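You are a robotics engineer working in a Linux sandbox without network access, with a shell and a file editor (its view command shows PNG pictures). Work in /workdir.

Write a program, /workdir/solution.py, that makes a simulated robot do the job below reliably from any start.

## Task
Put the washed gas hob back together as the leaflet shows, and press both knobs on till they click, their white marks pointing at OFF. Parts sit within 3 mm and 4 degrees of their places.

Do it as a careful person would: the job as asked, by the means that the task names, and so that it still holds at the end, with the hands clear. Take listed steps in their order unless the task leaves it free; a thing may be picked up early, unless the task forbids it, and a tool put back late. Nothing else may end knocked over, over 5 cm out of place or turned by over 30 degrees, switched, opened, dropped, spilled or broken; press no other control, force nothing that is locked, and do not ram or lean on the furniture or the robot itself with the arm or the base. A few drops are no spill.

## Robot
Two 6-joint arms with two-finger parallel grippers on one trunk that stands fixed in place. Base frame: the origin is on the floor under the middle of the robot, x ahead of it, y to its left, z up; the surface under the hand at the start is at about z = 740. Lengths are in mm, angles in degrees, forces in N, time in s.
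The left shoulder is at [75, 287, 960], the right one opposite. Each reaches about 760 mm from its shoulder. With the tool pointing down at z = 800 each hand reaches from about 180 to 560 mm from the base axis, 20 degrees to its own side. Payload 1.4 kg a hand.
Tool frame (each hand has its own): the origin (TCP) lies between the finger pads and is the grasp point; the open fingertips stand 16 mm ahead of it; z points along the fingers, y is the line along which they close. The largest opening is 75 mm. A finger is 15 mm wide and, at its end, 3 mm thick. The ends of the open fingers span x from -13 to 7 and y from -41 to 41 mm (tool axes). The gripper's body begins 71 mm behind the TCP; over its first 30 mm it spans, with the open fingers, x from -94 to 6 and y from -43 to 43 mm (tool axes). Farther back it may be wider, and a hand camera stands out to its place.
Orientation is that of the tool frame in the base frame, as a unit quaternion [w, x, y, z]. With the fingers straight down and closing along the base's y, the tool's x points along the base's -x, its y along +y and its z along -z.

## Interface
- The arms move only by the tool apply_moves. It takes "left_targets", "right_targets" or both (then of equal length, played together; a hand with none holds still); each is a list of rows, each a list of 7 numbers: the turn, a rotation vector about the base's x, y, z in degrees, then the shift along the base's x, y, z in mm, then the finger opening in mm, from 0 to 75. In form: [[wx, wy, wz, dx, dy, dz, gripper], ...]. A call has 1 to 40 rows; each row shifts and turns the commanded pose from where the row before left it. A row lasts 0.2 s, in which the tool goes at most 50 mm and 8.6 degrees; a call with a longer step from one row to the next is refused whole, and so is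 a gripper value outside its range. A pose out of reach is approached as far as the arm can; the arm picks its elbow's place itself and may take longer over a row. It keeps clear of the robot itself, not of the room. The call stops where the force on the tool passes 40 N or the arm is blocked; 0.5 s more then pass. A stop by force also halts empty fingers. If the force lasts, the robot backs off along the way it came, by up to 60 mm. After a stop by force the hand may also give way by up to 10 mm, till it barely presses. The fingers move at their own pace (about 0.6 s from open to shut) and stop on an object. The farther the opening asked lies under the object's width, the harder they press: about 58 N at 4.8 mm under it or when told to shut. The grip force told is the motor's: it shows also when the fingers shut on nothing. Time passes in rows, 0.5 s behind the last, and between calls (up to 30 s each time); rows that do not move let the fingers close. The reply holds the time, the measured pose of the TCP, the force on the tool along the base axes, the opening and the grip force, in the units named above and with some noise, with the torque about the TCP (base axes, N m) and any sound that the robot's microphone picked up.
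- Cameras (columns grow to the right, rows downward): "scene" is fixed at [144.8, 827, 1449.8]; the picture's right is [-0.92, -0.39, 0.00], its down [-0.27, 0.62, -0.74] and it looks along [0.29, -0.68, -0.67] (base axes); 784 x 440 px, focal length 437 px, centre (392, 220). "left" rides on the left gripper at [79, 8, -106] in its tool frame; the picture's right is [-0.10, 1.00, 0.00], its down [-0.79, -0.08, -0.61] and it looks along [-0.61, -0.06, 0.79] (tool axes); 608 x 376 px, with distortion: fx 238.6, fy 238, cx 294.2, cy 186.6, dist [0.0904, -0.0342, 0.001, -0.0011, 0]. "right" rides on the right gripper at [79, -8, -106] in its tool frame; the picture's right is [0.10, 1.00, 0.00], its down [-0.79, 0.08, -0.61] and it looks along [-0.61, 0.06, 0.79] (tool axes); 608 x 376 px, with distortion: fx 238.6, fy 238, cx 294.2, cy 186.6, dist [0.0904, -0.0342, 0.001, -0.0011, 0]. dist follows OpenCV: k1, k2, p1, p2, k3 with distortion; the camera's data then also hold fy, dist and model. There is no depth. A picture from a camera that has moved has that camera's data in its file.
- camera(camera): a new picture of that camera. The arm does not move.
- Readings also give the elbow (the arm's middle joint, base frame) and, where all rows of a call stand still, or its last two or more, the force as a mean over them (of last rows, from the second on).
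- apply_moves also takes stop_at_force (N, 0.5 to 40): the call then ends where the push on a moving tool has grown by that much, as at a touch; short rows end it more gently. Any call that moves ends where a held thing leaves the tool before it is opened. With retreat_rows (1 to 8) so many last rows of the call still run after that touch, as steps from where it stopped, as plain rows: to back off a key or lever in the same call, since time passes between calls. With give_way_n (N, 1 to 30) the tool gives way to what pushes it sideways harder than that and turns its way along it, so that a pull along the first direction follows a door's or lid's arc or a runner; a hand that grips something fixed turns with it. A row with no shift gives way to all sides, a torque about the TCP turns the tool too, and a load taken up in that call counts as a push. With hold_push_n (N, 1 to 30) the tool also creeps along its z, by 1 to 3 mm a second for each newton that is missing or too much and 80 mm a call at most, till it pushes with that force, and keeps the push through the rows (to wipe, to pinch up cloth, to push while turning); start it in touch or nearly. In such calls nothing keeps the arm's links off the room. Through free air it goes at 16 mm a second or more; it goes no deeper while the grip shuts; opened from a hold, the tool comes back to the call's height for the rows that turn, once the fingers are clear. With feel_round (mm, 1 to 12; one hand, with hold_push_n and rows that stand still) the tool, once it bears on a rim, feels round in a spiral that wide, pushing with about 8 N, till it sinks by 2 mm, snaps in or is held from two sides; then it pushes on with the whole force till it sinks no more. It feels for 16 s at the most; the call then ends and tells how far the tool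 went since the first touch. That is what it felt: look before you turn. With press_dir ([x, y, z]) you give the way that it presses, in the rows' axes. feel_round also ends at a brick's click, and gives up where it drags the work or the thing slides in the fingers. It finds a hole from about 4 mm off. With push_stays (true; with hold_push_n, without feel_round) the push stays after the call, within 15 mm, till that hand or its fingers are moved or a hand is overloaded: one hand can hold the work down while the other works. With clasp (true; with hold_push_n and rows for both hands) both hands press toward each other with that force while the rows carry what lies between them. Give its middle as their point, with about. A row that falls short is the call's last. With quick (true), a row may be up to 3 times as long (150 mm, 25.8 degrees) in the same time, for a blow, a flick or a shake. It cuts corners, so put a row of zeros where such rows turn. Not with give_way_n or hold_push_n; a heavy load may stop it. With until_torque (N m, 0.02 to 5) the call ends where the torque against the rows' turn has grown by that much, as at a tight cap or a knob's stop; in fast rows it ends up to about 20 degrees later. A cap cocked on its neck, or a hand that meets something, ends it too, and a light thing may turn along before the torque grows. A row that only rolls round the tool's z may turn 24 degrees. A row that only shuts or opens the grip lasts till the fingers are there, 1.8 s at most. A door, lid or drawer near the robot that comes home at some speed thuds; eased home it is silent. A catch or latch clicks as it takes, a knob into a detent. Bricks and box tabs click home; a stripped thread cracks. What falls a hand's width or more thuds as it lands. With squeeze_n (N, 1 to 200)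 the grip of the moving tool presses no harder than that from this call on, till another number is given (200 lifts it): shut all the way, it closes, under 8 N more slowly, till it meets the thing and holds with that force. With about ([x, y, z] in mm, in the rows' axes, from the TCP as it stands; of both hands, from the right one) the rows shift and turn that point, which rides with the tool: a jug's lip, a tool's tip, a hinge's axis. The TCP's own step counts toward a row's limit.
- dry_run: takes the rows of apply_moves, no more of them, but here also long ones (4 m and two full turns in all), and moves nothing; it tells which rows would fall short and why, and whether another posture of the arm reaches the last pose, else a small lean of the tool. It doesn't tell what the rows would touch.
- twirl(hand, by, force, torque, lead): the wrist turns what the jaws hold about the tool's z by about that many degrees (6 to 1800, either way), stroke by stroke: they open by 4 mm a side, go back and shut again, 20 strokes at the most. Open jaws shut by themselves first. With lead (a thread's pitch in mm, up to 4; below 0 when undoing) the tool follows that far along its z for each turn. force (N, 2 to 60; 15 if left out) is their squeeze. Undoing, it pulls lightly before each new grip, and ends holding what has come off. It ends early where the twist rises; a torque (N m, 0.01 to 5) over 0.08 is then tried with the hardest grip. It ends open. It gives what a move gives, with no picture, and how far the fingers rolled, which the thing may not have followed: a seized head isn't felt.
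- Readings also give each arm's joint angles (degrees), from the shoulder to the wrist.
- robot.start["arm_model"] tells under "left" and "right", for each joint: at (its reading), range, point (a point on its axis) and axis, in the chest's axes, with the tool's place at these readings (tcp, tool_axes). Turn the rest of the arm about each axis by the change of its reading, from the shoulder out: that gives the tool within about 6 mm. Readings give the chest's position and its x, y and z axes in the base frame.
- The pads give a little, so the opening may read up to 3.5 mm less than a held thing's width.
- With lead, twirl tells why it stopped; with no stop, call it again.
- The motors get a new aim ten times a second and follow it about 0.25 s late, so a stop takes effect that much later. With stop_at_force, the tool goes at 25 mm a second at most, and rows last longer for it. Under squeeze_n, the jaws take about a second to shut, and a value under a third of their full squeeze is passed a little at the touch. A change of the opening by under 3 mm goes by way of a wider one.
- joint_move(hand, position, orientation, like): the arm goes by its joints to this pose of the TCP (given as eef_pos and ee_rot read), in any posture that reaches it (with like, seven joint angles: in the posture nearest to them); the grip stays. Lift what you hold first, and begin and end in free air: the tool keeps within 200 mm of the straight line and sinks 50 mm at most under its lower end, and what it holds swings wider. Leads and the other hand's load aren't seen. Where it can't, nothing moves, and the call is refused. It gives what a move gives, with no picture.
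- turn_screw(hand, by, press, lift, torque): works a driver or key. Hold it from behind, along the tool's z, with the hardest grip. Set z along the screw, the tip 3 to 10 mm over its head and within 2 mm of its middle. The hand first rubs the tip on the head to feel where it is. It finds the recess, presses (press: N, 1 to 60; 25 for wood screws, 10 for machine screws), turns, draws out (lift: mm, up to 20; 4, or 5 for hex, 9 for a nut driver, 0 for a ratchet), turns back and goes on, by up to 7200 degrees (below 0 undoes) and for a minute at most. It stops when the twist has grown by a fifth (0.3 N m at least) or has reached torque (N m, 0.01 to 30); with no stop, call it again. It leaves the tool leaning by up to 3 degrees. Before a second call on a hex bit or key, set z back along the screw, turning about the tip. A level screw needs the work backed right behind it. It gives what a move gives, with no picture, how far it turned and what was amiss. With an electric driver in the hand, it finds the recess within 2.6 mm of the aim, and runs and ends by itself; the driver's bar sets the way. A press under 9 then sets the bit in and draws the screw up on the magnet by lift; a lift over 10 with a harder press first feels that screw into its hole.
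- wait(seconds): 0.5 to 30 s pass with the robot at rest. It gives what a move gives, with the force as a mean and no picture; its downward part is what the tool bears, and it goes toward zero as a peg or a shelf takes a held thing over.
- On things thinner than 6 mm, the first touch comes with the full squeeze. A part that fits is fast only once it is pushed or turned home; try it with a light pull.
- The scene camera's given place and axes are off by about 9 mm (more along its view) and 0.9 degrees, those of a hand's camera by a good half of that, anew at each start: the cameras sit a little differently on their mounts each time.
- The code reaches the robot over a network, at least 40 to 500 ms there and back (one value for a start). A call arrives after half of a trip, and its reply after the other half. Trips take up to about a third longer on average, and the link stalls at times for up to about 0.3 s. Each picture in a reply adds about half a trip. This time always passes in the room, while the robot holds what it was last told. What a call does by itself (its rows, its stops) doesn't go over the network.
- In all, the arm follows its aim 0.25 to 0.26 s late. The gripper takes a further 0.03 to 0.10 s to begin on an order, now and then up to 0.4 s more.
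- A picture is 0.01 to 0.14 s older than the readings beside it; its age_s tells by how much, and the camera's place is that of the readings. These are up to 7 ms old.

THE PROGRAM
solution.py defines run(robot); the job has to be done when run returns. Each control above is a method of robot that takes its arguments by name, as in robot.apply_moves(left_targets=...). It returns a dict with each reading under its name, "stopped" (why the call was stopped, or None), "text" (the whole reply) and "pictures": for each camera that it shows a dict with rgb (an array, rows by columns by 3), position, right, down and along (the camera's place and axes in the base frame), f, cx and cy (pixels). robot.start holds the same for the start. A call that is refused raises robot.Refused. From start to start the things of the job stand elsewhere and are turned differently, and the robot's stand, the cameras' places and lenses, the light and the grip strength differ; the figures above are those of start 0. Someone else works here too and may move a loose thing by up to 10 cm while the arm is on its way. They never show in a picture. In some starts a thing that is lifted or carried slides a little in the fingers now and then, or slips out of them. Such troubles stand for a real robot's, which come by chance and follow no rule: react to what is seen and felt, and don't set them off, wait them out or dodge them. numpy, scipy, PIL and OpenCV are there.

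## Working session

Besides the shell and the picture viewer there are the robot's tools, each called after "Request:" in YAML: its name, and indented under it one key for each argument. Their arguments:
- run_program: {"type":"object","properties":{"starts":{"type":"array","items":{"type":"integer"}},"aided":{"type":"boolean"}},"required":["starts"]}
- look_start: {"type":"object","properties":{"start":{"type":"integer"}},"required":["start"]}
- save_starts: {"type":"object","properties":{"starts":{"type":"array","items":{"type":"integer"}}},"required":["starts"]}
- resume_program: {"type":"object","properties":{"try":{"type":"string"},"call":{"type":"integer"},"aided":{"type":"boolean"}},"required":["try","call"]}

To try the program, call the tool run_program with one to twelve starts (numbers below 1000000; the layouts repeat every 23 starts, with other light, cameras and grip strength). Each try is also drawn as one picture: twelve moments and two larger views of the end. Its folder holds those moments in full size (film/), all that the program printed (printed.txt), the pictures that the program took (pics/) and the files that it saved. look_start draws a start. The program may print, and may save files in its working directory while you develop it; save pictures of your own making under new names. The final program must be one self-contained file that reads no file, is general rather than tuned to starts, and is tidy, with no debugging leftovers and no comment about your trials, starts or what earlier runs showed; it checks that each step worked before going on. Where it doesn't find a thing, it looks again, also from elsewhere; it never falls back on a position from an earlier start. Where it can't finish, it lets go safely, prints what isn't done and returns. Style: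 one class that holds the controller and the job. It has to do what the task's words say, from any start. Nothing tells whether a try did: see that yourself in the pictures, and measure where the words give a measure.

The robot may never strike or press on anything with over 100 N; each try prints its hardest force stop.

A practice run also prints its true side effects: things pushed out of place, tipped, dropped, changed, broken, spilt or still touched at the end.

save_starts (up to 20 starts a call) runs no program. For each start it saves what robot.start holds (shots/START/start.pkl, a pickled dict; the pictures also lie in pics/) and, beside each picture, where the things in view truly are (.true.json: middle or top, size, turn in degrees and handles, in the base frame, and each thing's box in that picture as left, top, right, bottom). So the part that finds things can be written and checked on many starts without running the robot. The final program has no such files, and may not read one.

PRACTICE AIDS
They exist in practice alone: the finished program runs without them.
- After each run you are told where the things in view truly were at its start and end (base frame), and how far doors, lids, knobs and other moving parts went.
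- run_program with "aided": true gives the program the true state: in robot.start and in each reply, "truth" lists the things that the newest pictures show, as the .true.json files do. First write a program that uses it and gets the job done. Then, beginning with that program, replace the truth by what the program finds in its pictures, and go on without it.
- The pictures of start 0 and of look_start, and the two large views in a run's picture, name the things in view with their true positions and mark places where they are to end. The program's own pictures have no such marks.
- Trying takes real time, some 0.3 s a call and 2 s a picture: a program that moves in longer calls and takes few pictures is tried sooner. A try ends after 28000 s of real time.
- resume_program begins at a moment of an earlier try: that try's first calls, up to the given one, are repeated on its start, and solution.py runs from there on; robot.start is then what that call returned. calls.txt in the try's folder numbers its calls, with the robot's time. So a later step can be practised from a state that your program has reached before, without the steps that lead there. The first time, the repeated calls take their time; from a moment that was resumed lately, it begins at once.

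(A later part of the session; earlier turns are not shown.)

```bash
cd /workdir/dev; cat geo.py models.py
```

```text
from functools import lru_cache
from types import SimpleNamespace

import cv2
import numpy as np
from scipy.spatial import ConvexHull, cKDTree
from scipy.spatial.transform import Rotation

# ---------------------------------------------------------------- poses (4 x 4 matrices, mm)


def unit(v):
    return v / np.maximum(np.linalg.norm(v, axis=-1, keepdims=True), 1e-12)


def rot(vector):
    """Rotation matrix of a rotation vector in radians."""
    return cv2.Rodrigues(np.asarray(vector, float))[0]


def rotvec(matrix):
    return Rotation.from_matrix(matrix).as_rotvec()


def pose(at=(0, 0, 0), turn=None, yaw=0.0):
    out = np.eye(4)
    out[:3, :3] = rot([0, 0, np.radians(yaw)]) if turn is None else turn
    out[:3, 3] = at
    return out


def inv(p):
    return pose(-p[:3, :3].T @ p[:3, 3], p[:3, :3].T)


def apply(p, points):
    return np.asarray(points, float) @ p[:3, :3].T + p[:3, 3]


def lifted(p, height):
    return pose((0, 0, height)) @ p


def nudged(p, step):
    """The pose shifted by step[:3] and turned by step[3:], both in its own axes."""
    return p @ pose(step[:3], rot(step[3:6]))


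def offset(a, b):
    """The step that nudges pose a to pose b."""
    d = inv(a) @ b
    return np.r_[d[:3, 3], rotvec(d[:3, :3])]


def yaw_of(p):
    return np.degrees(np.arctan2(p[1, 0] - p[0, 1], p[0, 0] + p[1, 1]))


def lean_of(p):
    return np.degrees(np.arccos(np.clip(p[2, 2], -1, 1)))


def wrap(angle, period=360.0):
    return (angle + period / 2) % period - period / 2


def jacobian(place_of, x):
    """How the pose place_of(x) is nudged by each element of x."""
    place = place_of(x)
    return np.array([offset(place, place_of(x + step)) for step in np.eye(len(x)) * 1e-5]).T * 1e5


def spread(mm, degrees):
    """Information matrix of a pose with these standard deviations along and about its axes."""
    return np.diag(1 / np.r_[np.ones(3) * mm, np.radians(np.ones(3) * degrees)] ** 2)


# ---------------------------------------------------------------- solid models

BLACK, GLOSS, BRASS, METAL, PLATE, WHITE, HAND, NOTHING = range(8)
SHADE = np.array([0, 1, 1, 2, 2, 3, 0, 2])      # the surfaces ranked by brightness


def lathe(tone, profile, at=(0, 0), faint=()):
    """A turned body of one tone, or one a stretch. The (r, z) profile runs counter-clockwise; faint corners show no edge."""
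    return SimpleNamespace(tone=tone, profile=np.array(profile, float), at=np.array(at, float), faint=faint)


def hull(tone, corners, pitch=3.0):
    """A convex body around these corners."""
    return SimpleNamespace(tone=tone, corners=np.array(corners, float), pitch=pitch)


def box(tone, xs, ys, zs, yaw=0.0, pitch=3.0):
    return hull(tone, apply(pose(yaw=yaw), [(x, y, z) for x in xs for y in ys for z in zs]), pitch)


def solid(*bodies):
    """Joins bodies to a model: faces to cast rays on, and points with tangents along its edges."""
    cones, planes, points, tangents = [], [], [], []
    for body in bodies:
        if hasattr(body, "profile"):
            for i, (r, z) in enumerate(body.profile):
                if r > 0 and i not in body.faint:
                    a = np.linspace(0, 2 * np.pi, int(16 + 1.5 * r + .01), endpoint=False) + .1
                    points.append(np.c_[body.at[0] + r * np.cos(a), body.at[1] + r * np.sin(a), z + 0 * a])
                    tangents.append(np.c_[-np.sin(a), np.cos(a), 0 * a])
            tones = np.broadcast_to(body.tone, len(body.profile) - 1)
            cones += [[*body.at, *a, *b, tone] for a, b, tone in zip(body.profile, body.profile[1:], tones)]
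            continue
        shell = ConvexHull(body.corners)
        planes.append((np.unique(shell.equations.round(6), axis=0), body.tone))
        edges = {tuple(sorted(set(shell.simplices[i]) & set(shell.simplices[j])))
                 for i, near in enumerate(shell.neighbors) for j in near
                 if shell.equations[i, :3] @ shell.equations[j, :3] < .999}
        for a, b in (body.corners[list(e)] for e in sorted(edges)):
            count = int(np.linalg.norm(b - a) / body.pitch + .51)
            points.append(a + (b - a) * (np.arange(count)[:, None] + .5) / max(count, 1))
            tangents.append(np.tile(unit(b - a), (count, 1)))
    points = np.vstack(points)
    centre = (points.min(0) + points.max(0)) / 2
    return SimpleNamespace(cones=np.array(cones).reshape(-1, 7), planes=planes, points=points, centre=centre,
                           tangents=np.vstack(tangents), radius=np.linalg.norm(points - centre, axis=1).max() + 3)


def edges_of(model, eye):
    """Points and tangents of the model's edges and of its outlines as seen from eye."""
    points, tangents = [model.points], [model.tangents]
    for x, y, r0, z0, r1, z1, _ in model.cones[model.cones[:, 5] - model.cones[:, 3] > 2.2]:
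        cosine = (r0 + (r1 - r0) * (eye[2] - z0) / (z1 - z0)) / np.hypot(eye[0] - x, eye[1] - y)
        if abs(cosine) < 1:
            count = int((z1 - z0) / 1.5 + .01)
            share = (np.arange(count)[:, None] + .5) / count
            for a in np.arctan2(eye[1] - y, eye[0] - x) + np.arccos(cosine) * np.array([-1, 1]):
                low = np.array([x + r0 * np.cos(a), y + r0 * np.sin(a), z0])
                high = np.array([x + r1 * np.cos(a), y + r1 * np.sin(a), z1])
                points.append(low + share * (high - low))
                tangents.append(np.tile(unit(high - low), (count, 1)))
    return np.vstack(points), np.vstack(tangents)


def cast(model, eye, rays):
    """For each ray from eye: how many ray lengths away it meets the model, and the tone there."""
    depth, tone = np.full(len(rays), np.inf), np.full(len(rays), NOTHING)
    near = np.linalg.norm(np.cross(unit(rays), model.centre - eye), axis=1) < model.radius
    if not near.any():
        return depth, tone
    rays, hits, tones = rays[near], [], []
    with np.errstate(divide="ignore", invalid="ignore"):
        if len(model.cones):
            x, y, r0, z0, r1, z1, cone_tones = model.cones.T
            dx, dy, dz = rays.T[:, :, None]
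            ex, ey, ez = eye[0] - x, eye[1] - y, eye[2] - z0
            flat = z1 == z0
            slope = (r1 - r0) / np.where(flat, 1, z1 - z0)
            r = r0 + slope * ez
            a, b = dx * dx + dy * dy - (slope * dz) ** 2, dx * ex + dy * ey - slope * dz * r
            root = np.sqrt(b * b - a * (ex * ex + ey * ey - r * r))
            t = np.where(flat, -ez / dz, (-b - np.sign(z1 - z0) * root) / a)
            share = np.where(flat, (np.hypot(ex + t * dx, ey + t * dy) - r0) / (r1 - r0), (ez + t * dz) / (z1 - z0))
            hits.append(np.where((t > 0) & (share >= 0) & (share <= 1), t, np.inf))
            tones += list(cone_tones)
        for planes, plane_tone in model.planes:
            rate = rays @ planes[:, :3].T
            t = -(planes[:, :3] @ eye + planes[:, 3]) / rate
            enter, leave = np.where(rate < 0, t, -np.inf).max(1), np.where(rate >= 0, t, np.inf).min(1)
            hits.append(np.where((enter < leave) & (enter > 0), enter, np.inf)[:, None])
            tones.append(plane_tone)
    hits = np.hstack(hits)
    depth[near] = hits.min(1)
    tone[near] = np.where(np.isfinite(depth[near]), np.array(tones, int)[hits.argmin(1)], NOTHING)
    return depth, tone


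def cast_all(things, xy):
    """Depth and tone at these image-plane points; things are (model, pose in the camera) pairs."""
    rays = np.c_[xy, np.ones(len(xy))]
    depth, tone = np.full(len(xy), np.inf), np.full(len(xy), NOTHING)
    for model, place in things:
        d, t = cast(model, inv(place)[:3, 3], rays @ place[:3, :3])
        tone, depth = np.where(d < depth, t, tone), np.minimum(d, depth)
    return depth, tone


# ---------------------------------------------------------------- fitting models to pictures


def camera_pose(picture):
    u, _, vt = np.linalg.svd(np.array([picture["right"], picture["down"], picture["along"]]).T)
    return pose(picture["position"], u @ vt)


def develop(picture):
    """A picture made ready for measuring: a grey plane, one in which even gleaming brass is dark, and the lens."""
    rgb = cv2.GaussianBlur(np.asarray(picture["rgb"], np.float32), (0, 0), .6)
    rgb *= 140 / np.maximum(np.percentile(rgb[:len(rgb) // 2], 75, axis=(0, 1)), 20).astype(np.float32)
    return SimpleNamespace(rgb=rgb, grey=rgb @ np.float32([.3, .5, .2]), blue=rgb @ np.float32([-.6, -.15, 1]),
                           f=np.array([picture["f"], picture.get("fy", picture["f"])]),
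                           centre=np.array([picture["cx"], picture["cy"]]), dist=picture.get("dist", np.zeros(5)))


def pixels(view, xy):
    """Pixel places of image-plane points (x / z, y / z)."""
    k1, k2, p1, p2, k3 = view.dist
    x, y = xy[..., 0], xy[..., 1]
    r2 = np.minimum(x * x + y * y, 2.6)
    scale = 1 + r2 * (k1 + r2 * (k2 + r2 * k3))
    bent = np.stack([x * scale + 2 * p1 * x * y + p2 * (r2 + 2 * x * x),
                     y * scale + 2 * p2 * x * y + p1 * (r2 + 2 * y * y)], -1)
    return bent * view.f + view.centre


def unbend(view, uv):
    """Image-plane points of pixel places."""
    xy = (uv - view.centre) / view.f
    for _ in range(8):
        xy = xy + .9 * (uv - pixels(view, xy)) / view.f
    return xy


def in_frame(view, uv, margin=3):
    return ((uv > margin) & (uv < np.array(view.grey.shape[::-1]) - 1 - margin)).all(-1)


def sample(plane, uv):
    return cv2.remap(plane, uv.astype(np.float32), None, cv2.INTER_LINEAR, borderMode=cv2.BORDER_REPLICATE)


def flatten(place, points, tangents):
    """Image-plane places and normals of edge points, and their depths."""
    p, t = apply(place, points), tangents @ place[:3, :3].T
    xy = p[:, :2] / np.maximum(p[:, 2:], 1)
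    along = unit(t[:, :2] - xy * t[:, 2:])
    return xy, np.c_[-along[:, 1], along[:, 0]], p[:, 2]


def visible_edges(view, model, place, others, clearance=3.0):
    """The model's edge points that the camera sees, with the sense of the contrast expected across them."""
    points, tangents = edges_of(model, inv(place)[:3, 3])
    xy, normals, z = flatten(place, points, tangents)
    index = np.flatnonzero((z > 20) & in_frame(view, pixels(view, xy)))
    xy, normals, z = xy[index], normals[index] / view.f[0], z[index]
    sides = np.vstack([xy - .7 * normals, xy + .7 * normals])
    depth, tone = (a.reshape(2, -1) for a in cast_all([(model, place), *others], sides))
    own = cast_all([(model, place)], np.vstack([xy, sides]))[0].reshape(3, -1)
    wide = np.vstack([xy - clearance * normals, xy + clearance * normals])
    cover = cast_all(others, wide)[0].reshape(2, -1)
    sense = np.sign(SHADE[tone[1]] - SHADE[tone[0]])
    keep = (own[0] > z - .8) & (np.abs(own[1:] - z).min(0) < 4 + z / 40) & (cover.min(0) > z - 2)
    keep &= (depth.max(0) > z - 4) & (SHADE[tone].max(0) > 0)
    index = index[keep]
    return SimpleNamespace(index=index, points=points[index], tangents=tangents[index], sense=sense[keep],
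                           brass=((tone == BRASS).any(0) & (SHADE[tone].min(0) > 0))[keep],
                           sure=np.where((sense == 0) | (SHADE[tone].max(0) < 2), .3, 1)[keep])


def edge_profiles(view, edges, place, reach):
    """The contrast in the expected sense along each edge point's normal, at half-pixel steps."""
    xy, normals, _ = flatten(place, edges.points, edges.tangents)
    steps = np.arange(-2 * reach - 2, 2 * reach + 3) / 2
    uv = pixels(view, xy[:, None] + normals[:, None] * steps[:, None] / view.f[0])
    values = np.where(edges.brass[:, None], sample(view.blue, uv), sample(view.grey, uv))
    slope = (values[:, 2:] - values[:, :-2]) * in_frame(view, uv[:, 1:-1], 0)
    return xy, normals, steps[1:-1], np.where(edges.sense[:, None] == 0, np.abs(slope), slope * edges.sense[:, None])


def match_edges(view, edges, place, reach):
    """Where each edge lies in the picture (image plane), its normal, and the weight of that find."""
    xy, normals, steps, slope = edge_profiles(view, edges, place, reach)
    left, mid, right = slope[:, :-2], slope[:, 1:-1], slope[:, 2:]
    merit = np.where((mid >= left) & (mid > right) & (mid > 2.5), np.sqrt(np.abs(mid)), 0)
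    merit *= np.exp(-.5 * (steps[1:-1] / (.7 * reach)) ** 2)
    best = np.arange(len(xy)), merit.argmax(1)
    bend = np.minimum(left[best] - 2 * mid[best] + right[best], -1e-6)
    shift = steps[1:-1][best[1]] + np.clip(.25 * (left[best] - right[best]) / bend, -.5, .5)
    weight = (merit[best] > 0) * np.clip(mid[best] / 14, 0, 1) * np.where(edges.sense == 0, .6, 1)
    return xy + normals * shift[:, None] / view.f[0], normals, weight


def edge_errors(view, place, points, found, normals):
    """Pixel distances from model points to their finds, and their rates with a nudge of the pose."""
    p = apply(place, points)
    xy = p[:, :2] / p[:, 2:]
    rate = np.c_[normals, -(normals * xy).sum(1)] * view.f[0] / p[:, 2:] @ place[:3, :3]
    return ((found - xy) * normals).sum(1) * view.f[0], np.c_[rate, np.cross(points, rate)]


def fit(view, model, place, prior, others=(), reaches=(8, 5, 3, 2, 2), start=None):
    """Fits the model's pose in the camera to the picture's edges, held to `place` by the information `prior`.

    Gives the pose, the information that the picture adds, and the share and count of edge points that agree.
    """
    now = place if start is None else start
    failed = SimpleNamespace(place=now, info=np.zeros((6, 6)), share=0.0, count=0, seen=0)
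    for reach in reaches:
        edges = visible_edges(view, model, now, others)
        if len(edges.points) < 8:
            return failed
        found, normals, weight = match_edges(view, edges, now, reach)
        swell = 0.0     # blur moves every dark-to-light edge a little toward one side
        for scale in np.array([.6, .4, .3, .25]) * reach:
            error, rate = edge_errors(view, now, edges.points, found, normals)
            error, rate = error - swell * edges.sense, np.c_[rate, edges.sense]
            w = weight / (1 + (error / scale) ** 2) ** 2 * .25 / scale ** 2
            info = rate.T @ (rate * w[:, None])
            info[6, 6] += 25
            pull = rate.T @ (w * error) + np.r_[prior @ offset(now, place), -25 * swell]
            step = np.linalg.solve(info + np.pad(prior, (0, 1)), pull)
            now, swell = nudged(now, step), swell + step[6]
    agree = (np.abs(error) < 1) & (weight > .15)
    return SimpleNamespace(place=now, info=info[:6, :6] - np.outer(info[6, :6], info[6, :6]) / info[6, 6],
                           share=np.average(agree, weights=edges.sure), count=agree.sum(), seen=len(agree))


def slopes(view, others, brass):
    """The picture's brightness slopes, cut to a length under 1, and zero where these known things are in sight."""
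    smooth = cv2.GaussianBlur(view.blue if brass else view.grey, (0, 0), 1.0)
    slope = np.dstack([cv2.Sobel(smooth, cv2.CV_32F, 1, 0), cv2.Sobel(smooth, cv2.CV_32F, 0, 1)]) / 8
    slope /= np.sqrt((slope ** 2).sum(2, keepdims=True) + 2.0 ** 2)
    return cv2.copyMakeBorder((slope * uncovered(view, others)[..., None])[1:-1, 1:-1], 1, 1, 1, 1, cv2.BORDER_CONSTANT)


def uncovered(view, things):
    """A mask of the pixels in which none of these things is in sight."""
    rows, columns = view.grey.shape
    uv = np.stack(np.meshgrid(np.arange(1.5, columns, 4), np.arange(1.5, rows, 4)), -1)
    free = np.isinf(cast_all(things, unbend(view, uv.reshape(-1, 2)))[0]).reshape(uv.shape[:2])
    return cv2.erode(cv2.resize(np.uint8(free), (columns, rows), interpolation=cv2.INTER_NEAREST), np.ones((5, 5)))


def scan(view, slope, model, place, span):
    """Slides the model over the plane it stands on. Gives how well it matches at best (up to 1), and that pose."""
    edges = visible_edges(view, model, place, ())
    if len(edges.points) < 16:
        return 0.0, place
    some = np.linspace(0, len(edges.points) - 1, 56).astype(int)
    normals, sense = flatten(place, edges.points[some], edges.tangents[some])[1], edges.sense[some]
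    steps = np.arange(-span, span, np.linalg.norm(place[:3, 3]) / 110)
    shifts = np.stack(np.meshgrid(steps, steps), -1).reshape(-1, 2)
    p = np.float32(apply(place, edges.points[some]) + (shifts @ place[:3, :2].T)[:, None])
    found = sample(slope, pixels(view, p[..., :2] / np.maximum(p[..., 2:], 1)))
    across = found[..., 0] * normals[:, 0] + found[..., 1] * normals[:, 1]
    along = found[..., 1] * normals[:, 0] - found[..., 0] * normals[:, 1]
    score = np.average(across * np.where(sense == 0, across, np.abs(across) * sense) - along ** 2, 1, edges.sure[some])
    return score.max(), place @ pose((*shifts[score.argmax()], 0))


def dark_spots(view, others):
    """Image-plane places of the most marked small spots that are darker than all around them."""
    light, depths = np.log(view.grey + 10), []
    for radius in (4, 6, 9, 13, 18):
        circle = cv2.circle(np.zeros((2 * radius + 1,) * 2, np.uint8), (radius, radius), radius, 1)
        depths.append(cv2.erode(cv2.GaussianBlur(light, (0, 0), 1), circle) - cv2.GaussianBlur(light, (0, 0), radius / 4))
    depth = cv2.GaussianBlur(np.max(depths, axis=0), (0, 0), 1) * uncovered(view, others)
    rows, columns = np.nonzero((depth == cv2.dilate(depth, np.ones((11, 11)))) & (depth > .15))
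    return unbend(view, np.c_[columns, rows][np.argsort(-depth[rows, columns])[:40]])
from geo import *
# ---------------------------------------------------------------- the hob and its parts

TABLE, PLATE_HEIGHT = 740.0, 51.0
HOB_HALF = np.array([190.0, 122.5])

# The hob's frame: the origin in the middle of its plate, x to the right and y to the back, as in the leaflet.
BURNERS = [(-93.0, 36.0), (93.0, 36.0)]
SPINDLES = [(-93.0, -86.0), (93.0, -86.0)]
SOCKETS = np.array([(x + 66 * i, y + 66 * j) for x, y in BURNERS for i, j in ((1, 1), (-1, 1), (-1, -1), (1, -1))])
HOB = solid(box(PLATE, (-187, 187), (-120, 120), (-39, 0), pitch=9),
            *[lathe(METAL, [(24, 0), (24, 17.5), (22.5, 19), (bore + 1, 19), (bore, 18), (bore, 0)], at, (2, 3, 5))
              for at, bore in zip(BURNERS, (16.2, 11.55))],
            *[lathe(BLACK, [(9.3, 0), (9.3, 6.4), (5.1, 6.4), (5.1, 0)], at) for at in SOCKETS],
            *[lathe([METAL, METAL, BRASS, BRASS], [(12.4, 0), (11, 7), (3, 7), (3, 21.7), (0, 21.7)], at)
              for at in SPINDLES])

RING = solid(lathe([BLACK, BLACK, GLOSS, BLACK, GLOSS, BLACK],
                   [(25, 0), (53, 0), (55.8, 16), (52.7, 16), (49, 3), (25, 2.5), (25, 0)], faint=(6,)))
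BEZEL = solid(lathe(METAL, [(13, 0), (20, 0), (19, 9), (13, 9), (13, 0)], faint=(0,)))
KNOB = solid(lathe(BLACK, [(0, 0), (16.7, 0), (15.7, 17), (0, 17)]),
             box(BLACK, (-4.7, 4.7), (-14.6, 14.6), (17, 29.5), pitch=1.5),
             box(WHITE, (-2.3, 2.3), (1.8, 13.5), (29.3, 29.8), pitch=1.2))
SUPPORT = solid(*[body for yaw in range(0, 360, 90) for body in (
    box(BLACK, (-69.6, 69.6), (62.3, 69.6), (25.4, 33.6), yaw, pitch=4),
    box(BLACK, (-3, 3), (34.6, 69.3), (35.3, 49.5), yaw),
    lathe(BLACK, [(0, 0), (2.5, 0), (3.9, 2), (3.9, 25.4)], apply(pose(yaw=yaw), (66, 66, 0))[:2], faint=(3,)))])


def crown(radius, spigot, bore):
    return solid(lathe(BRASS, [(bore, 0), (spigot, 0), (spigot, 9), (radius, 9), (radius, 19), (bore, 19), (bore, 0)],
                       faint=(0, 2)))


def cap(radius, spigot):
    return solid(lathe(BLACK, [(0, 0), (spigot, 0), (spigot, 7.5), (radius, 7.5), (radius, 14.5), (.6 * radius, 15.8),
                               (0, 16.5)], faint=(2, 5)))


def kind(name, model, seats, level, engage, width, tip, grips=((0, 0),), period=0):
    """One kind of part.

    seats, level: where its underside belongs, in the hob's frame.
    engage: how far above that it first meets its seat.
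    width, tip, grips: its width between the fingers, how high the fingertips stand over its underside,
        and the spots where it can be gripped (ahead and to the left of its middle, as the hand faces).
    period: the turn after which it looks the same; 0 for a round part.
    """
    return SimpleNamespace(name=name, model=model, seats=[pose((*at, level)) for at in seats], engage=engage,
                           width=width, tip=tip, grips=grips, period=period, height=model.points[:, 2].max(),
                           radius=np.hypot(*model.points[:, :2].T).max(), brass="crown" in name,
                           opening=min(width + 22, 75))


KINDS = [
    kind("drip ring", RING, BURNERS, 0, 19, 3, 4.5, grips=((0, 54.5), (0, -54.5))),
    kind("large burner crown", crown(29, 15.5, 12.8), BURNERS[:1], 10, 9, 58, 4),
    kind("small burner crown", crown(22, 11, 9), BURNERS[1:], 10, 9, 44, 4),
    kind("large burner cap", cap(29.5, 12), BURNERS[:1], 21.5, 7.5, 59, 6.5),
    kind("small burner cap", cap(22.5, 8), BURNERS[1:], 21.5, 7.5, 45, 6.5),
    kind("pan support", SUPPORT, BURNERS, 0, 6.5, 6, 32, grips=((-47, 0),), period=90),
    kind("knob bezel", BEZEL, SPINDLES, 0, 7, 40, 1.5),
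    kind("hob knob", KNOB, SPINDLES, 9, 13, 33, 5, period=360),
]


def hob_guesses(view, camera, others):
    """Poses of the hob in the camera that would explain eight dark spots as its sockets."""
    spots = dark_spots(view, others)
    rays = np.c_[spots, np.ones(len(spots))] @ camera[:3, :3].T
    flat = (rays[:, 0] + 1j * rays[:, 1]) * (camera[2, 3] - TABLE - PLATE_HEIGHT) / np.maximum(-rays[:, 2], .05)
    sockets, matches = SOCKETS @ [1, 1j], {}
    for i, j in np.argwhere(np.abs(np.abs(flat[:, None] - flat) - 135) < 35):
        for k in range(4):
            laid = flat[i] + (sockets - sockets[k]) * (flat[j] - flat[i]) / (sockets[(k + 1) % 4] - sockets[k])
            gaps = np.abs(laid[:, None] - flat)
            nearest = tuple(np.where(gaps.min(1) < 20, gaps.argmin(1), -1))
            matches[nearest] = max(np.maximum(1 - (gaps.min(1) / 25) ** 2, 0).sum(), matches.get(nearest, 0))
    guesses = []
    for nearest in map(np.array, sorted(matches, key=matches.get, reverse=True)[:4]):
        if (nearest >= 0).sum() >= 4:
            points = np.c_[SOCKETS, np.full(8, 4.0)][nearest >= 0]
            _, turn, at = cv2.solvePnP(points, spots[nearest[nearest >= 0]], np.eye(3), None, flags=cv2.SOLVEPNP_SQPNP)
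            guess = pose(at.ravel(), rot(turn.ravel()))
            guesses += [guess, guess @ pose((0, 2 * BURNERS[0][1], 0), yaw=180)]
    return guesses


def colour_fits(view, kind, place, others):
    """Whether the picture shows this kind's colour where the part would be."""
    steps = np.linspace(-1.5, 1.5, 21) * kind.radius
    p = apply(place, [(x, y, kind.height / 2) for x in steps for y in steps])
    xy = p[:, :2] / np.maximum(p[:, 2:], 1)
    xy = xy[in_frame(view, pixels(view, xy))]
    own, other = cast_all([(kind.model, place)], xy)[0], cast_all(others, xy)[0]
    if (own < other).sum() < 5 or np.isinf(own).sum() < 5:
        return False
    rgb = sample(view.rgb, pixels(view, xy)[None])[0]
    red, green, blue = np.median(rgb[own < other], axis=0) / np.percentile(rgb[np.isinf(own)], 70, axis=0)
    if kind.model is BEZEL and green < .4 or kind.model is KNOB and green > .55:
        return False
    return kind.brass == (red - blue > .16 * (red + blue) + .03)
```

```bash
cd /workdir/dev; cat arm.py; cat debug.py off.py util.py mont.py
```

```text
from geo import *
# ---------------------------------------------------------------- the arms

DOWN = np.diag([-1.0, 1.0, -1.0])
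SHOULDER_OFFSET, UPPER_ARM, FOREARM, FOREARM_CRANK, WRIST = 20.0, 264.0, 252.2, np.radians(13.76), 74.0
WRIST_TO_TCP = np.array([44.0, 0.0, 167.0])
JOINT_LOW, JOINT_HIGH = np.radians([[-100, -30, 14, -88, -88, -118], [100, 118, 168, 88, 88, 118]])


def facing(azimuth, tilt=0.0, roll=0.0):
    """The tool's axes: pointing down, then rolled sideways, tilted forward and swung to the azimuth."""
    a, t, r = np.radians([azimuth, tilt, roll])
    return rot([0, 0, a]) @ rot([r, 0, 0]) @ rot([0, -t, 0]) @ DOWN


def forward(shoulder, q):
    """The tool's pose at joint angles q (swing, shoulder, elbow, pitch, roll, twist)."""
    bends = np.array([q[1], q[1] + q[2] - FOREARM_CRANK, q[1] + q[2] + q[3]])
    links = np.array([UPPER_ARM, FOREARM, WRIST])
    swing = rot([0, 0, q[0]])
    axes = swing @ rot([0, bends[2] - np.pi, 0]) @ rot([q[4], 0, 0]) @ rot([0, 0, q[5]]) @ DOWN
    wrist = swing @ [SHOULDER_OFFSET + links @ np.sin(bends), 0, links @ np.cos(bends)]
    return pose(shoulder + wrist + axes @ WRIST_TO_TCP, axes)


def inverse(shoulder, tool):
    """The joint angles for a pose of the tool; beyond reach, the elbow's falls under its range."""
    x, y, z = tool[:3, 3] - tool[:3, :3] @ WRIST_TO_TCP - shoulder
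    swing = np.arctan2(y, x)
    m = rot([0, 0, -swing]) @ tool[:3, :3] @ DOWN
    pitch = np.pi + np.arctan2(m[0, 2], m[2, 2])
    out, up = np.hypot(x, y) - SHOULDER_OFFSET - WRIST * np.sin(pitch), z - WRIST * np.cos(pitch)
    cosine = (out * out + up * up - UPPER_ARM ** 2 - FOREARM ** 2) / (2 * UPPER_ARM * FOREARM)
    bend = np.arccos(np.clip(cosine, -1, 1))
    lift = np.arctan2(out, up) - np.arctan2(FOREARM * np.sin(bend), UPPER_ARM + FOREARM * np.cos(bend))
    elbow = bend + FOREARM_CRANK - max(cosine - 1, 0)
    return np.array([swing, lift, elbow, pitch - lift - elbow, -np.arcsin(m[1, 2]), np.arctan2(m[1, 0], m[1, 1])])


# An arm's calibration: what lies between its readings and the truth, with the values and spreads expected.
OFFSETS, SAG, PLAY, BASE, MOUNT, LOCAL, LENGTH = (*[slice(6 * i, 6 * i + 6) for i in range(6)], 36)
EXPECTED = np.r_[np.zeros(12), np.radians([-.15, 0, 0, 0, -.07, 0]), np.zeros(18), -2.0]
DOUBT = np.r_[np.radians([1, 1, 1, 3.5, 3.5, 3.5]), np.radians([0, .3, .3, .5, .3, 0]), np.radians([.08, .03, .03, .08, .08, .1]),
              30, 30, 10, np.radians([1, 1, 6]), 3.5, 3.5, 3.5, np.radians([.5, .5, .5]),
              .5, .5, .5, np.radians([.12, .12, .12]), 3.0]
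FRICTION_LAG = np.radians([.24, .6, .33, .4, .38, .33])      # by how much a moving joint trails its aim
PLAY_WIDTH = np.radians(.15)


def droop(q, play, x):
    """By how much the true joint angles lie above their readings."""
    upper, fore, hand = np.sin([q[1], q[1] + q[2] - FOREARM_CRANK, q[1] + q[2] + q[3]])
    levers = np.array([0, upper + fore + .4 * hand, fore + .4 * hand, hand, np.sin(q[4]), 0])
    return x[OFFSETS] + x[SAG] * levers + x[PLAY] * play


def true_tool(arm, q, x):
    """The tool's true pose at the joint readings q, by the calibration x."""
    tool = forward(0, q + droop(q, arm.play, x)) @ pose((0, 0, x[LENGTH]))
    return nudged(pose(arm.shoulder), x[BASE]) @ nudged(tool, x[LOCAL])


def joints_for(arm, tool):
    """The joint readings at which the tool truly has this pose."""
    x = arm.calibration
    tool = inv(nudged(pose(arm.shoulder), x[BASE])) @ tool @ inv(nudged(pose((0, 0, x[LENGTH])), x[LOCAL]))
    q = inverse(0, tool)
    return q - droop(q - x[OFFSETS], arm.play, x)


def room_in_joints(q):
    """Degrees from the nearest joint limit."""
    return np.degrees(np.minimum(q - JOINT_LOW, JOINT_HIGH - q).min(-1))


FINGERTIP, PAD = 16.4, np.array([-1.0, 0.0, 10.0])
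HAND_BODY = solid(box(HAND, (-94, 7), (-66, 66), (-102, -57), pitch=80))


@lru_cache(maxsize=200)
def fingers(opening):
    tip = [(6, 0, 16.4), (6, 2.6, 16.4), (-6.1, 0, 15.4), (6, 7.4, -10.8), (6, 0, -10.8), (-20, 1, -2)]
    root = [(-6.1, 0, 15.4), (6, 7.4, -10.8), (6, 0, -10.8), (6, 22.4, -46.4), (6, 24.2, -59), (6, 3, -59),
            (-48.5, 1.5, -23), (-66, 3, -38), (-66, 3, -59)]
    return solid(*[hull(HAND, [(x, side * (y + opening / 2), z) for x, y, z in corners])
                   for side in (1, -1) for corners in (tip, root)])


def hand_balls(arm, opening):
    """Balls (x, y, z, radius) that stand for the hand; the first twelve make the ends of the fingers."""
    finger = [(5, 1.5, 15, 1.5), (-6, 1.5, 15, 1.5), (4, 3, 3, 2.5), (-17, 2, 6, 2), (2, 4, -10, 4), (-27, 2, -3, 2),
              (0, 8, -24, 7), (-3, 12, -42, 10), (-38, 3, -13, 3), (-48, 3, -23, 3), (-64, 4, -40, 4)]
    body = [(x, y, z, 12) for x in (-84, -44, -4) for y in (-54, -18, 18, 54) for z in (-70, -95)]
    return np.array([(x, side * (y + opening / 2), z, r) for x, y, z, r in finger for side in (1, -1)] + body
                    + [(*arm.mount[:3, 3], 24), (40, 0, -110, 16), (-44, 0, -130, 42), (-44, 0, -175, 42)])


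def grasp_pose(kind, at, azimuth, tilt, grip):
    """The tool's pose for gripping a part whose underside is at this point."""
    axes, t = facing(azimuth, tilt), np.radians(tilt)
    tcp = apply(pose(at, yaw=azimuth), (*grip, 0)) - axes @ PAD
    return pose((*tcp[:2], at[2] + kind.tip + FINGERTIP * np.cos(t) + 6 * abs(np.sin(t))), axes)
"""Development wrapper: logs, overlays, checkpoints."""
import sys,pickle,time,traceback,os,json
sys.path.insert(0,'/workdir/dev')
import job
from job import *
from util import draw
np.set_printoptions(precision=1,suppress=True,linewidth=200)
class Spy:
    def __init__(s,robot): s.r=robot; s.n=0; s.start=robot.start; s.Refused=robot.Refused; s.truth=None; s.t=0; s.last=None; s.log=None
    def __getattr__(s,k):
        f=getattr(s.r,k)
        def g(**a):
            r=f(**a); s.n+=1; s.truth=r.get('truth') or s.truth; s.t=r.get('t',s.t)
            if k=='camera': s.pic=r['pictures'][a['camera']]
            else:
                s.last=r
                ex=[l for l in r['text'].split('\n') if not l.startswith(('t:','left_','right_','chest','left joints','right joints','stops so far'))]
                if ex and s.log: s.log('  REPLY',ex)
            return r
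        return g
def d6(a,b):
    d=offset(a,b); return '[%.1f %.1f %.1f | %.1f %.1f %.1f]'%(*d[:3],*np.degrees(d[3:]))
class Dbg(HobAssembly):
    KEEP=True
    def __init__(s,robot):
        s.f=open('log.txt','w'); s.t0=time.time(); s.nv=0; s.rec=[]; os.makedirs('v',exist_ok=True); s.quiet=False
        robot=Spy(robot); robot.log=s.log; super().__init__(robot)
    def log(s,*a): print('%d %.0f'%(s.robot.n,s.robot.t),*a,file=s.f,flush=True)
    def look(s,arm):
        x0=arm.calibration.copy(); v=super().look(arm); s.nv+=1; v.n=s.nv; s.view=v
        h=getattr(v,'hob',None)
        inn=d6(true_tool(arm,v.q,x0),true_tool(arm,v.q,arm.calibration))
        s.log('look',v.n,arm.name,'hob',h and '%.2f %d'%(h.share,h.count),'innov',inn)
        if s.KEEP:
            cv2.imwrite('v/%03d.png'%v.n,np.asarray(s.robot.pic['rgb'])[...,::-1])
            pickle.dump(dict(lens={k:w for k,w in s.robot.pic.items() if k!='rgb'},camera=v.camera,tool=v.tool,width=arm.width,hob=s.hob,arm=arm.name,q=v.q,play=arm.play,truth=s.robot.truth,
                parts=[(KINDS.index(p.kind) if False else [k.name for k in KINDS].index(p.kind.name),v.camera@v.tool@arm.grip if p is arm.load else p.place,p is arm.load,p.seat) for p in s.parts]),open('v/%03d.pkl'%v.n,'wb'))
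        return v
    def settle(s,arm,goal,within,tries=3):
        s.goal=goal; s.errs=[(s.tool(arm)-goal)[:3,3]]; super().settle(arm,goal,within,tries); s.log('  settle',*s.errs); s.goal=None
    def drive(s,arm,*a,**k):
        super().drive(arm,*a,**k)
        if getattr(s,'goal',None) is not None: s.errs.append((s.tool(arm)-s.goal)[:3,3])
    def cross(s,arm,goal):
        super().cross(arm,goal); s.log('  cross',arm.name,goal[:3,3],'err',(s.tool(arm)-goal)[:3,3])
    def set_fingers(s,arm,o):
        a=s.tool(arm); super().set_fingers(arm,o); s.log('  fingers',o,arm.width,'moved',(s.tool(arm)-a)[:3,3])
    def examine(s,view,kind,place,others,*a):
        f=super().examine(view,kind,place,others,*a)
        if not s.quiet: s.log('  examine',kind.name,'q %.2f share %.2f n %d'%(f.quality,f.share,f.count),d6(place,f.place))
        return f
    def collect(s,*a,**k):
        s.quiet=True; t=time.time(); n=len(s.parts); super().collect(*a,**k); s.quiet=False
        for p in s.parts[n:]: s.log('  found',p.kind.name,p.place[:3,3],'yaw %.0f q %.2f'%(yaw_of(p.place),p.quality))
        s.log('collect %.1fs'%(time.time()-t),'missing',[k.name for k in KINDS if s.missing(k)])
    def plan(s,part,seat):
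        t=time.time(); p=super().plan(part,seat)
        s.log('PLAN',part.kind.name,p.arm.name,'grip',p.grip,'tilt',p.tilt,'az %.0f -> %.0f'%(wrap(yaw_of(part.place)+p.bearing),wrap(yaw_of(p.target)+p.bearing)),'cost %.1f'%p.cost,'final' if p.final else 'RELAY',p.target[:3,3],'%.1fs'%(time.time()-t)); return p
    def miss(s,arm,target):
        r=super().miss(arm,target); s.log('  miss',d6(target,s.tool(arm)@arm.grip),'F',np.array(s.robot.last[arm.name+'_ft_force'])); return r
    def is_seated(s,arm,part,target):
        r=super().is_seated(arm,part,target); s.log('SEATED',part.kind.name,r,d6(target,part.place)); return r
    def install(s,kind,index):
        s.save(); s.log('INSTALL',kind.name,index)
        if s.stop is not None and kind.name==s.stop: raise KeyboardInterrupt
        return super().install(kind,index)
    def save(s):
        names=[k.name for k in KINDS]
        st=dict(arms=[{k:v for k,v in vars(a).items()} for a in s.arms],parts=[{**vars(p),'kind':names.index(p.kind.name)} for p in s.parts],hob=s.hob,front=s.front,spots=s.spots)
        if all(a.load is None for a in s.arms): pickle.dump(st,open('v/state%d.pkl'%s.robot.n,'wb'))
    def restore(s,path,n):
        st=pickle.load(open(path,'rb')); s.robot.n=n
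        s.arms=[SimpleNamespace(**a) for a in st['arms']]; s.parts=[SimpleNamespace(**{**p,'kind':KINDS[p['kind']]}) for p in st['parts']]
        s.hob,s.front,s.spots=st['hob'],st['front'],st['spots']
def run(robot,stop=None):
    d=Dbg(robot); d.stop=stop
    try: d.run()
    except KeyboardInterrupt: pass
    except Exception: d.log(traceback.format_exc()); print(traceback.format_exc()[-600:])
    d.log('END real %.0fs'%(time.time()-d.t0))
    for a in d.arms: d.log(a.name,np.degrees(a.calibration[:18]).round(2).tolist(),a.calibration[18:21],np.degrees(a.calibration[21:24]),a.calibration[24:27],a.calibration[36])
"""Offline access to the views that debug.py saved."""
import sys,glob,pickle; sys.path.insert(0,'/workdir/dev')
from job import *
from util import draw,fitsize,bundle
from mont import mont
np.set_printoptions(precision=2,suppress=True,linewidth=200)
def view(run,n):
    f=f'/workdir/runs/{run}/v/%03d'%n; d=pickle.load(open(f+'.pkl','rb')); rgb=cv2.imread(f+'.png')[...,::-1]
    v=develop({**d['lens'],'rgb':rgb}); v.raw=rgb; v.d=d; v.camera=d['camera']; v.tool=d['tool']; v.n=n; v.run=run
    v.hand=[(fingers(round(d['width']*2)/2),v.tool),(HAND_BODY,v.tool)]
    v.hobthing=[(HOB,inv(v.camera)@d['hob'])] if d['hob'] is not None else []
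    v.things=[(KINDS[k].model,inv(v.camera)@p) for k,p,_,_ in d['parts']]
    return v
def views(run): return [view(run,int(f[-7:-4])) for f in sorted(glob.glob(f'/workdir/runs/{run}/v/[0-9]*.pkl'))]
def state(run,i=0): return pickle.load(open(sorted(glob.glob(f'/workdir/runs/{run}/v/state*.pkl'),key=lambda f:int(f.split('state')[-1][:-4]))[i],'rb'))
def crop(v,place,r,size=300,things=None,gamma=.7,others=()):
    uv=pixels(v,place[:2,3]/place[2,3]); s=r*240/place[2,3]+5; k=size/(2*s)
    im=(255*np.clip(v.rgb/200,0,1)**gamma).astype('u1')[...,::-1].copy()
    A=np.array([[-k,0,size/2+k*uv[0]],[0,-k,size/2+k*uv[1]]]); im=cv2.warpAffine(im,A,(size,size),flags=cv2.INTER_CUBIC)
    for i,(m,p) in enumerate(things or []):
        e=visible_edges(v,m,p,list(others)+[t for j,t in enumerate(things) if j!=i])
        if len(e.points):
            for q,sn in zip(pixels(v,flatten(p,e.points,e.tangents)[0])@A[:,:2].T+A[:,2],e.sense): cv2.circle(im,(int(q[0]*8),int(q[1]*8)),9,(0,255,0) if sn else (255,0,255),-1,shift=3)
    cv2.putText(im,str(v.n),(3,14),0,.5,(0,255,255),1); return im
import sys,pickle,json,glob,cv2,numpy as np
sys.path.insert(0,'/workdir/dev')
from geo import *
from mont import mont
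def campose(p): 
    u,_,vt=np.linalg.svd(np.array([p['right'],p['down'],p['along']]).T); return pose(p['position'],u@vt)
def loadlog(run):
    L=pickle.load(open(f'/workdir/runs/{run}/log.pkl','rb')); out=[]; last=None
    for r in L:
        if 't' in r: last=r
        for h,p in r['pictures'].items():
            if h!='scene':
                out.append(SimpleNamespace(hand=h,pic=p,view=develop(p),cam=campose(p),q=np.radians(np.array(last[h+'_joint angles'])[[0,1,3,4,5,6]]),width=last[h+'_gripper_width'],
                  tool=pose(last[h+'_eef_pos'],Rotation.from_quat(np.roll(last[h+'_ee_rot'],-1)).as_matrix()),truth=r.get('truth'),read=last))
    return out
def draw(view,things,others=(),k=3,crop=True,gamma=.6,allp=False,pad=12):
    im=(255*np.clip(view.rgb/200,0,1)**gamma).astype('u1')[...,::-1].copy()
    im=cv2.resize(im,None,fx=k,fy=k,interpolation=cv2.INTER_CUBIC); U=[]
    for i,(m,p) in enumerate(things):
        oth=list(others)+[t for j,t in enumerate(things) if j!=i]
        e=visible_edges(view,m,p,oth)
        if not len(e.points): continue
        uv=pixels(view,flatten(p,e.points,e.tangents)[0]); U.append(uv)
        for (u,v),s in zip(uv,e.sense):
            cv2.circle(im,(int((u+.5)*k*8-4),int((v+.5)*k*8-4)),int(max(8,k*np.ptp(uv,axis=0).max()/40)),(0,255,0) if s else (255,0,255),-1,shift=3)
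    if crop and U:
        U=np.vstack(U); a=np.maximum(U.min(0)-pad,0).astype(int)*k; b=(U.max(0)+pad).astype(int)*k; im=im[a[1]:b[1],a[0]:b[0]]
    return im[::-1,::-1].copy()
def fitsize(ims,w,h):
    return [cv2.resize(i,None,fx=min(w/i.shape[1],h/i.shape[0]),fy=min(w/i.shape[1],h/i.shape[0]),interpolation=cv2.INTER_AREA) for i in ims]
def bundle(make,P,free,obs,iters=6,reach=2,verbose=True):
    """obs: list of namespaces view, place, prior, anchor, others. Fits dims P[free] and each pose."""
    for it in range(iters):
        m=make(P); ms=[make({**P,k:P[k]+.003}) for k in free]
        H=np.eye(len(free))*.5; g=np.zeros(len(free)); tot=0;cnt=0
        for o in obs:
            oth=o.others(o) if callable(o.others) else o.others
            f=fit(o.view,m,o.anchor,o.prior,oth,reaches=(reach+1,reach),start=o.place); o.place=f.place; o.share=f.share
            e=visible_edges(o.view,m,o.place,oth)
            if len(e.points)<8: continue
            found,n,w=match_edges(o.view,e,o.place,reach)
            err,J=edge_errors(o.view,o.place,e.points,found,n); eye=inv(o.place)[:3,3]; N=len(edges_of(m,eye)[0]); D=[]
            for mk in ms:
                pk=edges_of(mk,eye)[0]
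                D.append(np.clip((err-edge_errors(o.view,o.place,pk[e.index],found,n)[0])/.003,-20,20) if len(pk)==N else 0*err)
            D=np.array(D).T; w=w/(1+(err/(.35*reach))**2)**2
            J=np.c_[J,e.sense]
            A=J.T@(J*w[:,None])+np.pad(o.prior,(0,1)); A[6,6]+=25; B=J.T@(D*w[:,None]); b=J.T@(w*err)+np.r_[o.prior@offset(o.place,o.anchor),0]
            H+=D.T@(D*w[:,None])-B.T@np.linalg.solve(A,B); g+=D.T@(w*err)-B.T@np.linalg.solve(A,b); tot+=(w*err**2).sum(); cnt+=w.sum()
        d=np.linalg.solve(H,g)
        for k,x in zip(free,d): P[k]+=float(np.clip(1.3*x,-1.5,1.5))
    if verbose: print('rms %.2f'%np.sqrt(tot/cnt),' '.join(f'{k}={P[k]:.2f}({s*.5:.2f})' for k,s in zip(free,np.sqrt(np.diag(np.linalg.inv(H))))),'shares'," ".join("%.2f"%o.share for o in obs[:30]))
    return P
import sys,cv2,numpy as np
def mont(files,out,cols=2,scale=1.0,rot=False,gamma=1.0):
    ims=[]
    for f in files:
        im=cv2.imread(f) if isinstance(f,str) else f
        if rot: im=im[::-1,::-1]
        im=cv2.resize(im,None,fx=scale,fy=scale,interpolation=cv2.INTER_CUBIC if scale>=1 else cv2.INTER_AREA)
        if gamma!=1: im=(255*(im/255.)**gamma).astype(np.uint8)
        if isinstance(f,str): cv2.putText(im,f.split('/')[-1][:-4],(3,14),0,0.5,(0,255,255),1)
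        ims.append(im)
    h=max(i.shape[0] for i in ims);w=max(i.shape[1] for i in ims)
    ims=[np.pad(i,((0,h-i.shape[0]),(0,w-i.shape[1]),(0,0))) for i in ims]
    while len(ims)%cols: ims.append(ims[0]*0)
    cv2.imwrite(out,np.vstack([np.hstack(ims[r:r+cols]) for r in range(0,len(ims),cols)]))
if __name__=='__main__':
    mont(sys.argv[5:],sys.argv[1],int(sys.argv[2]),float(sys.argv[3]),gamma=float(sys.argv[4]),rot=True)
```

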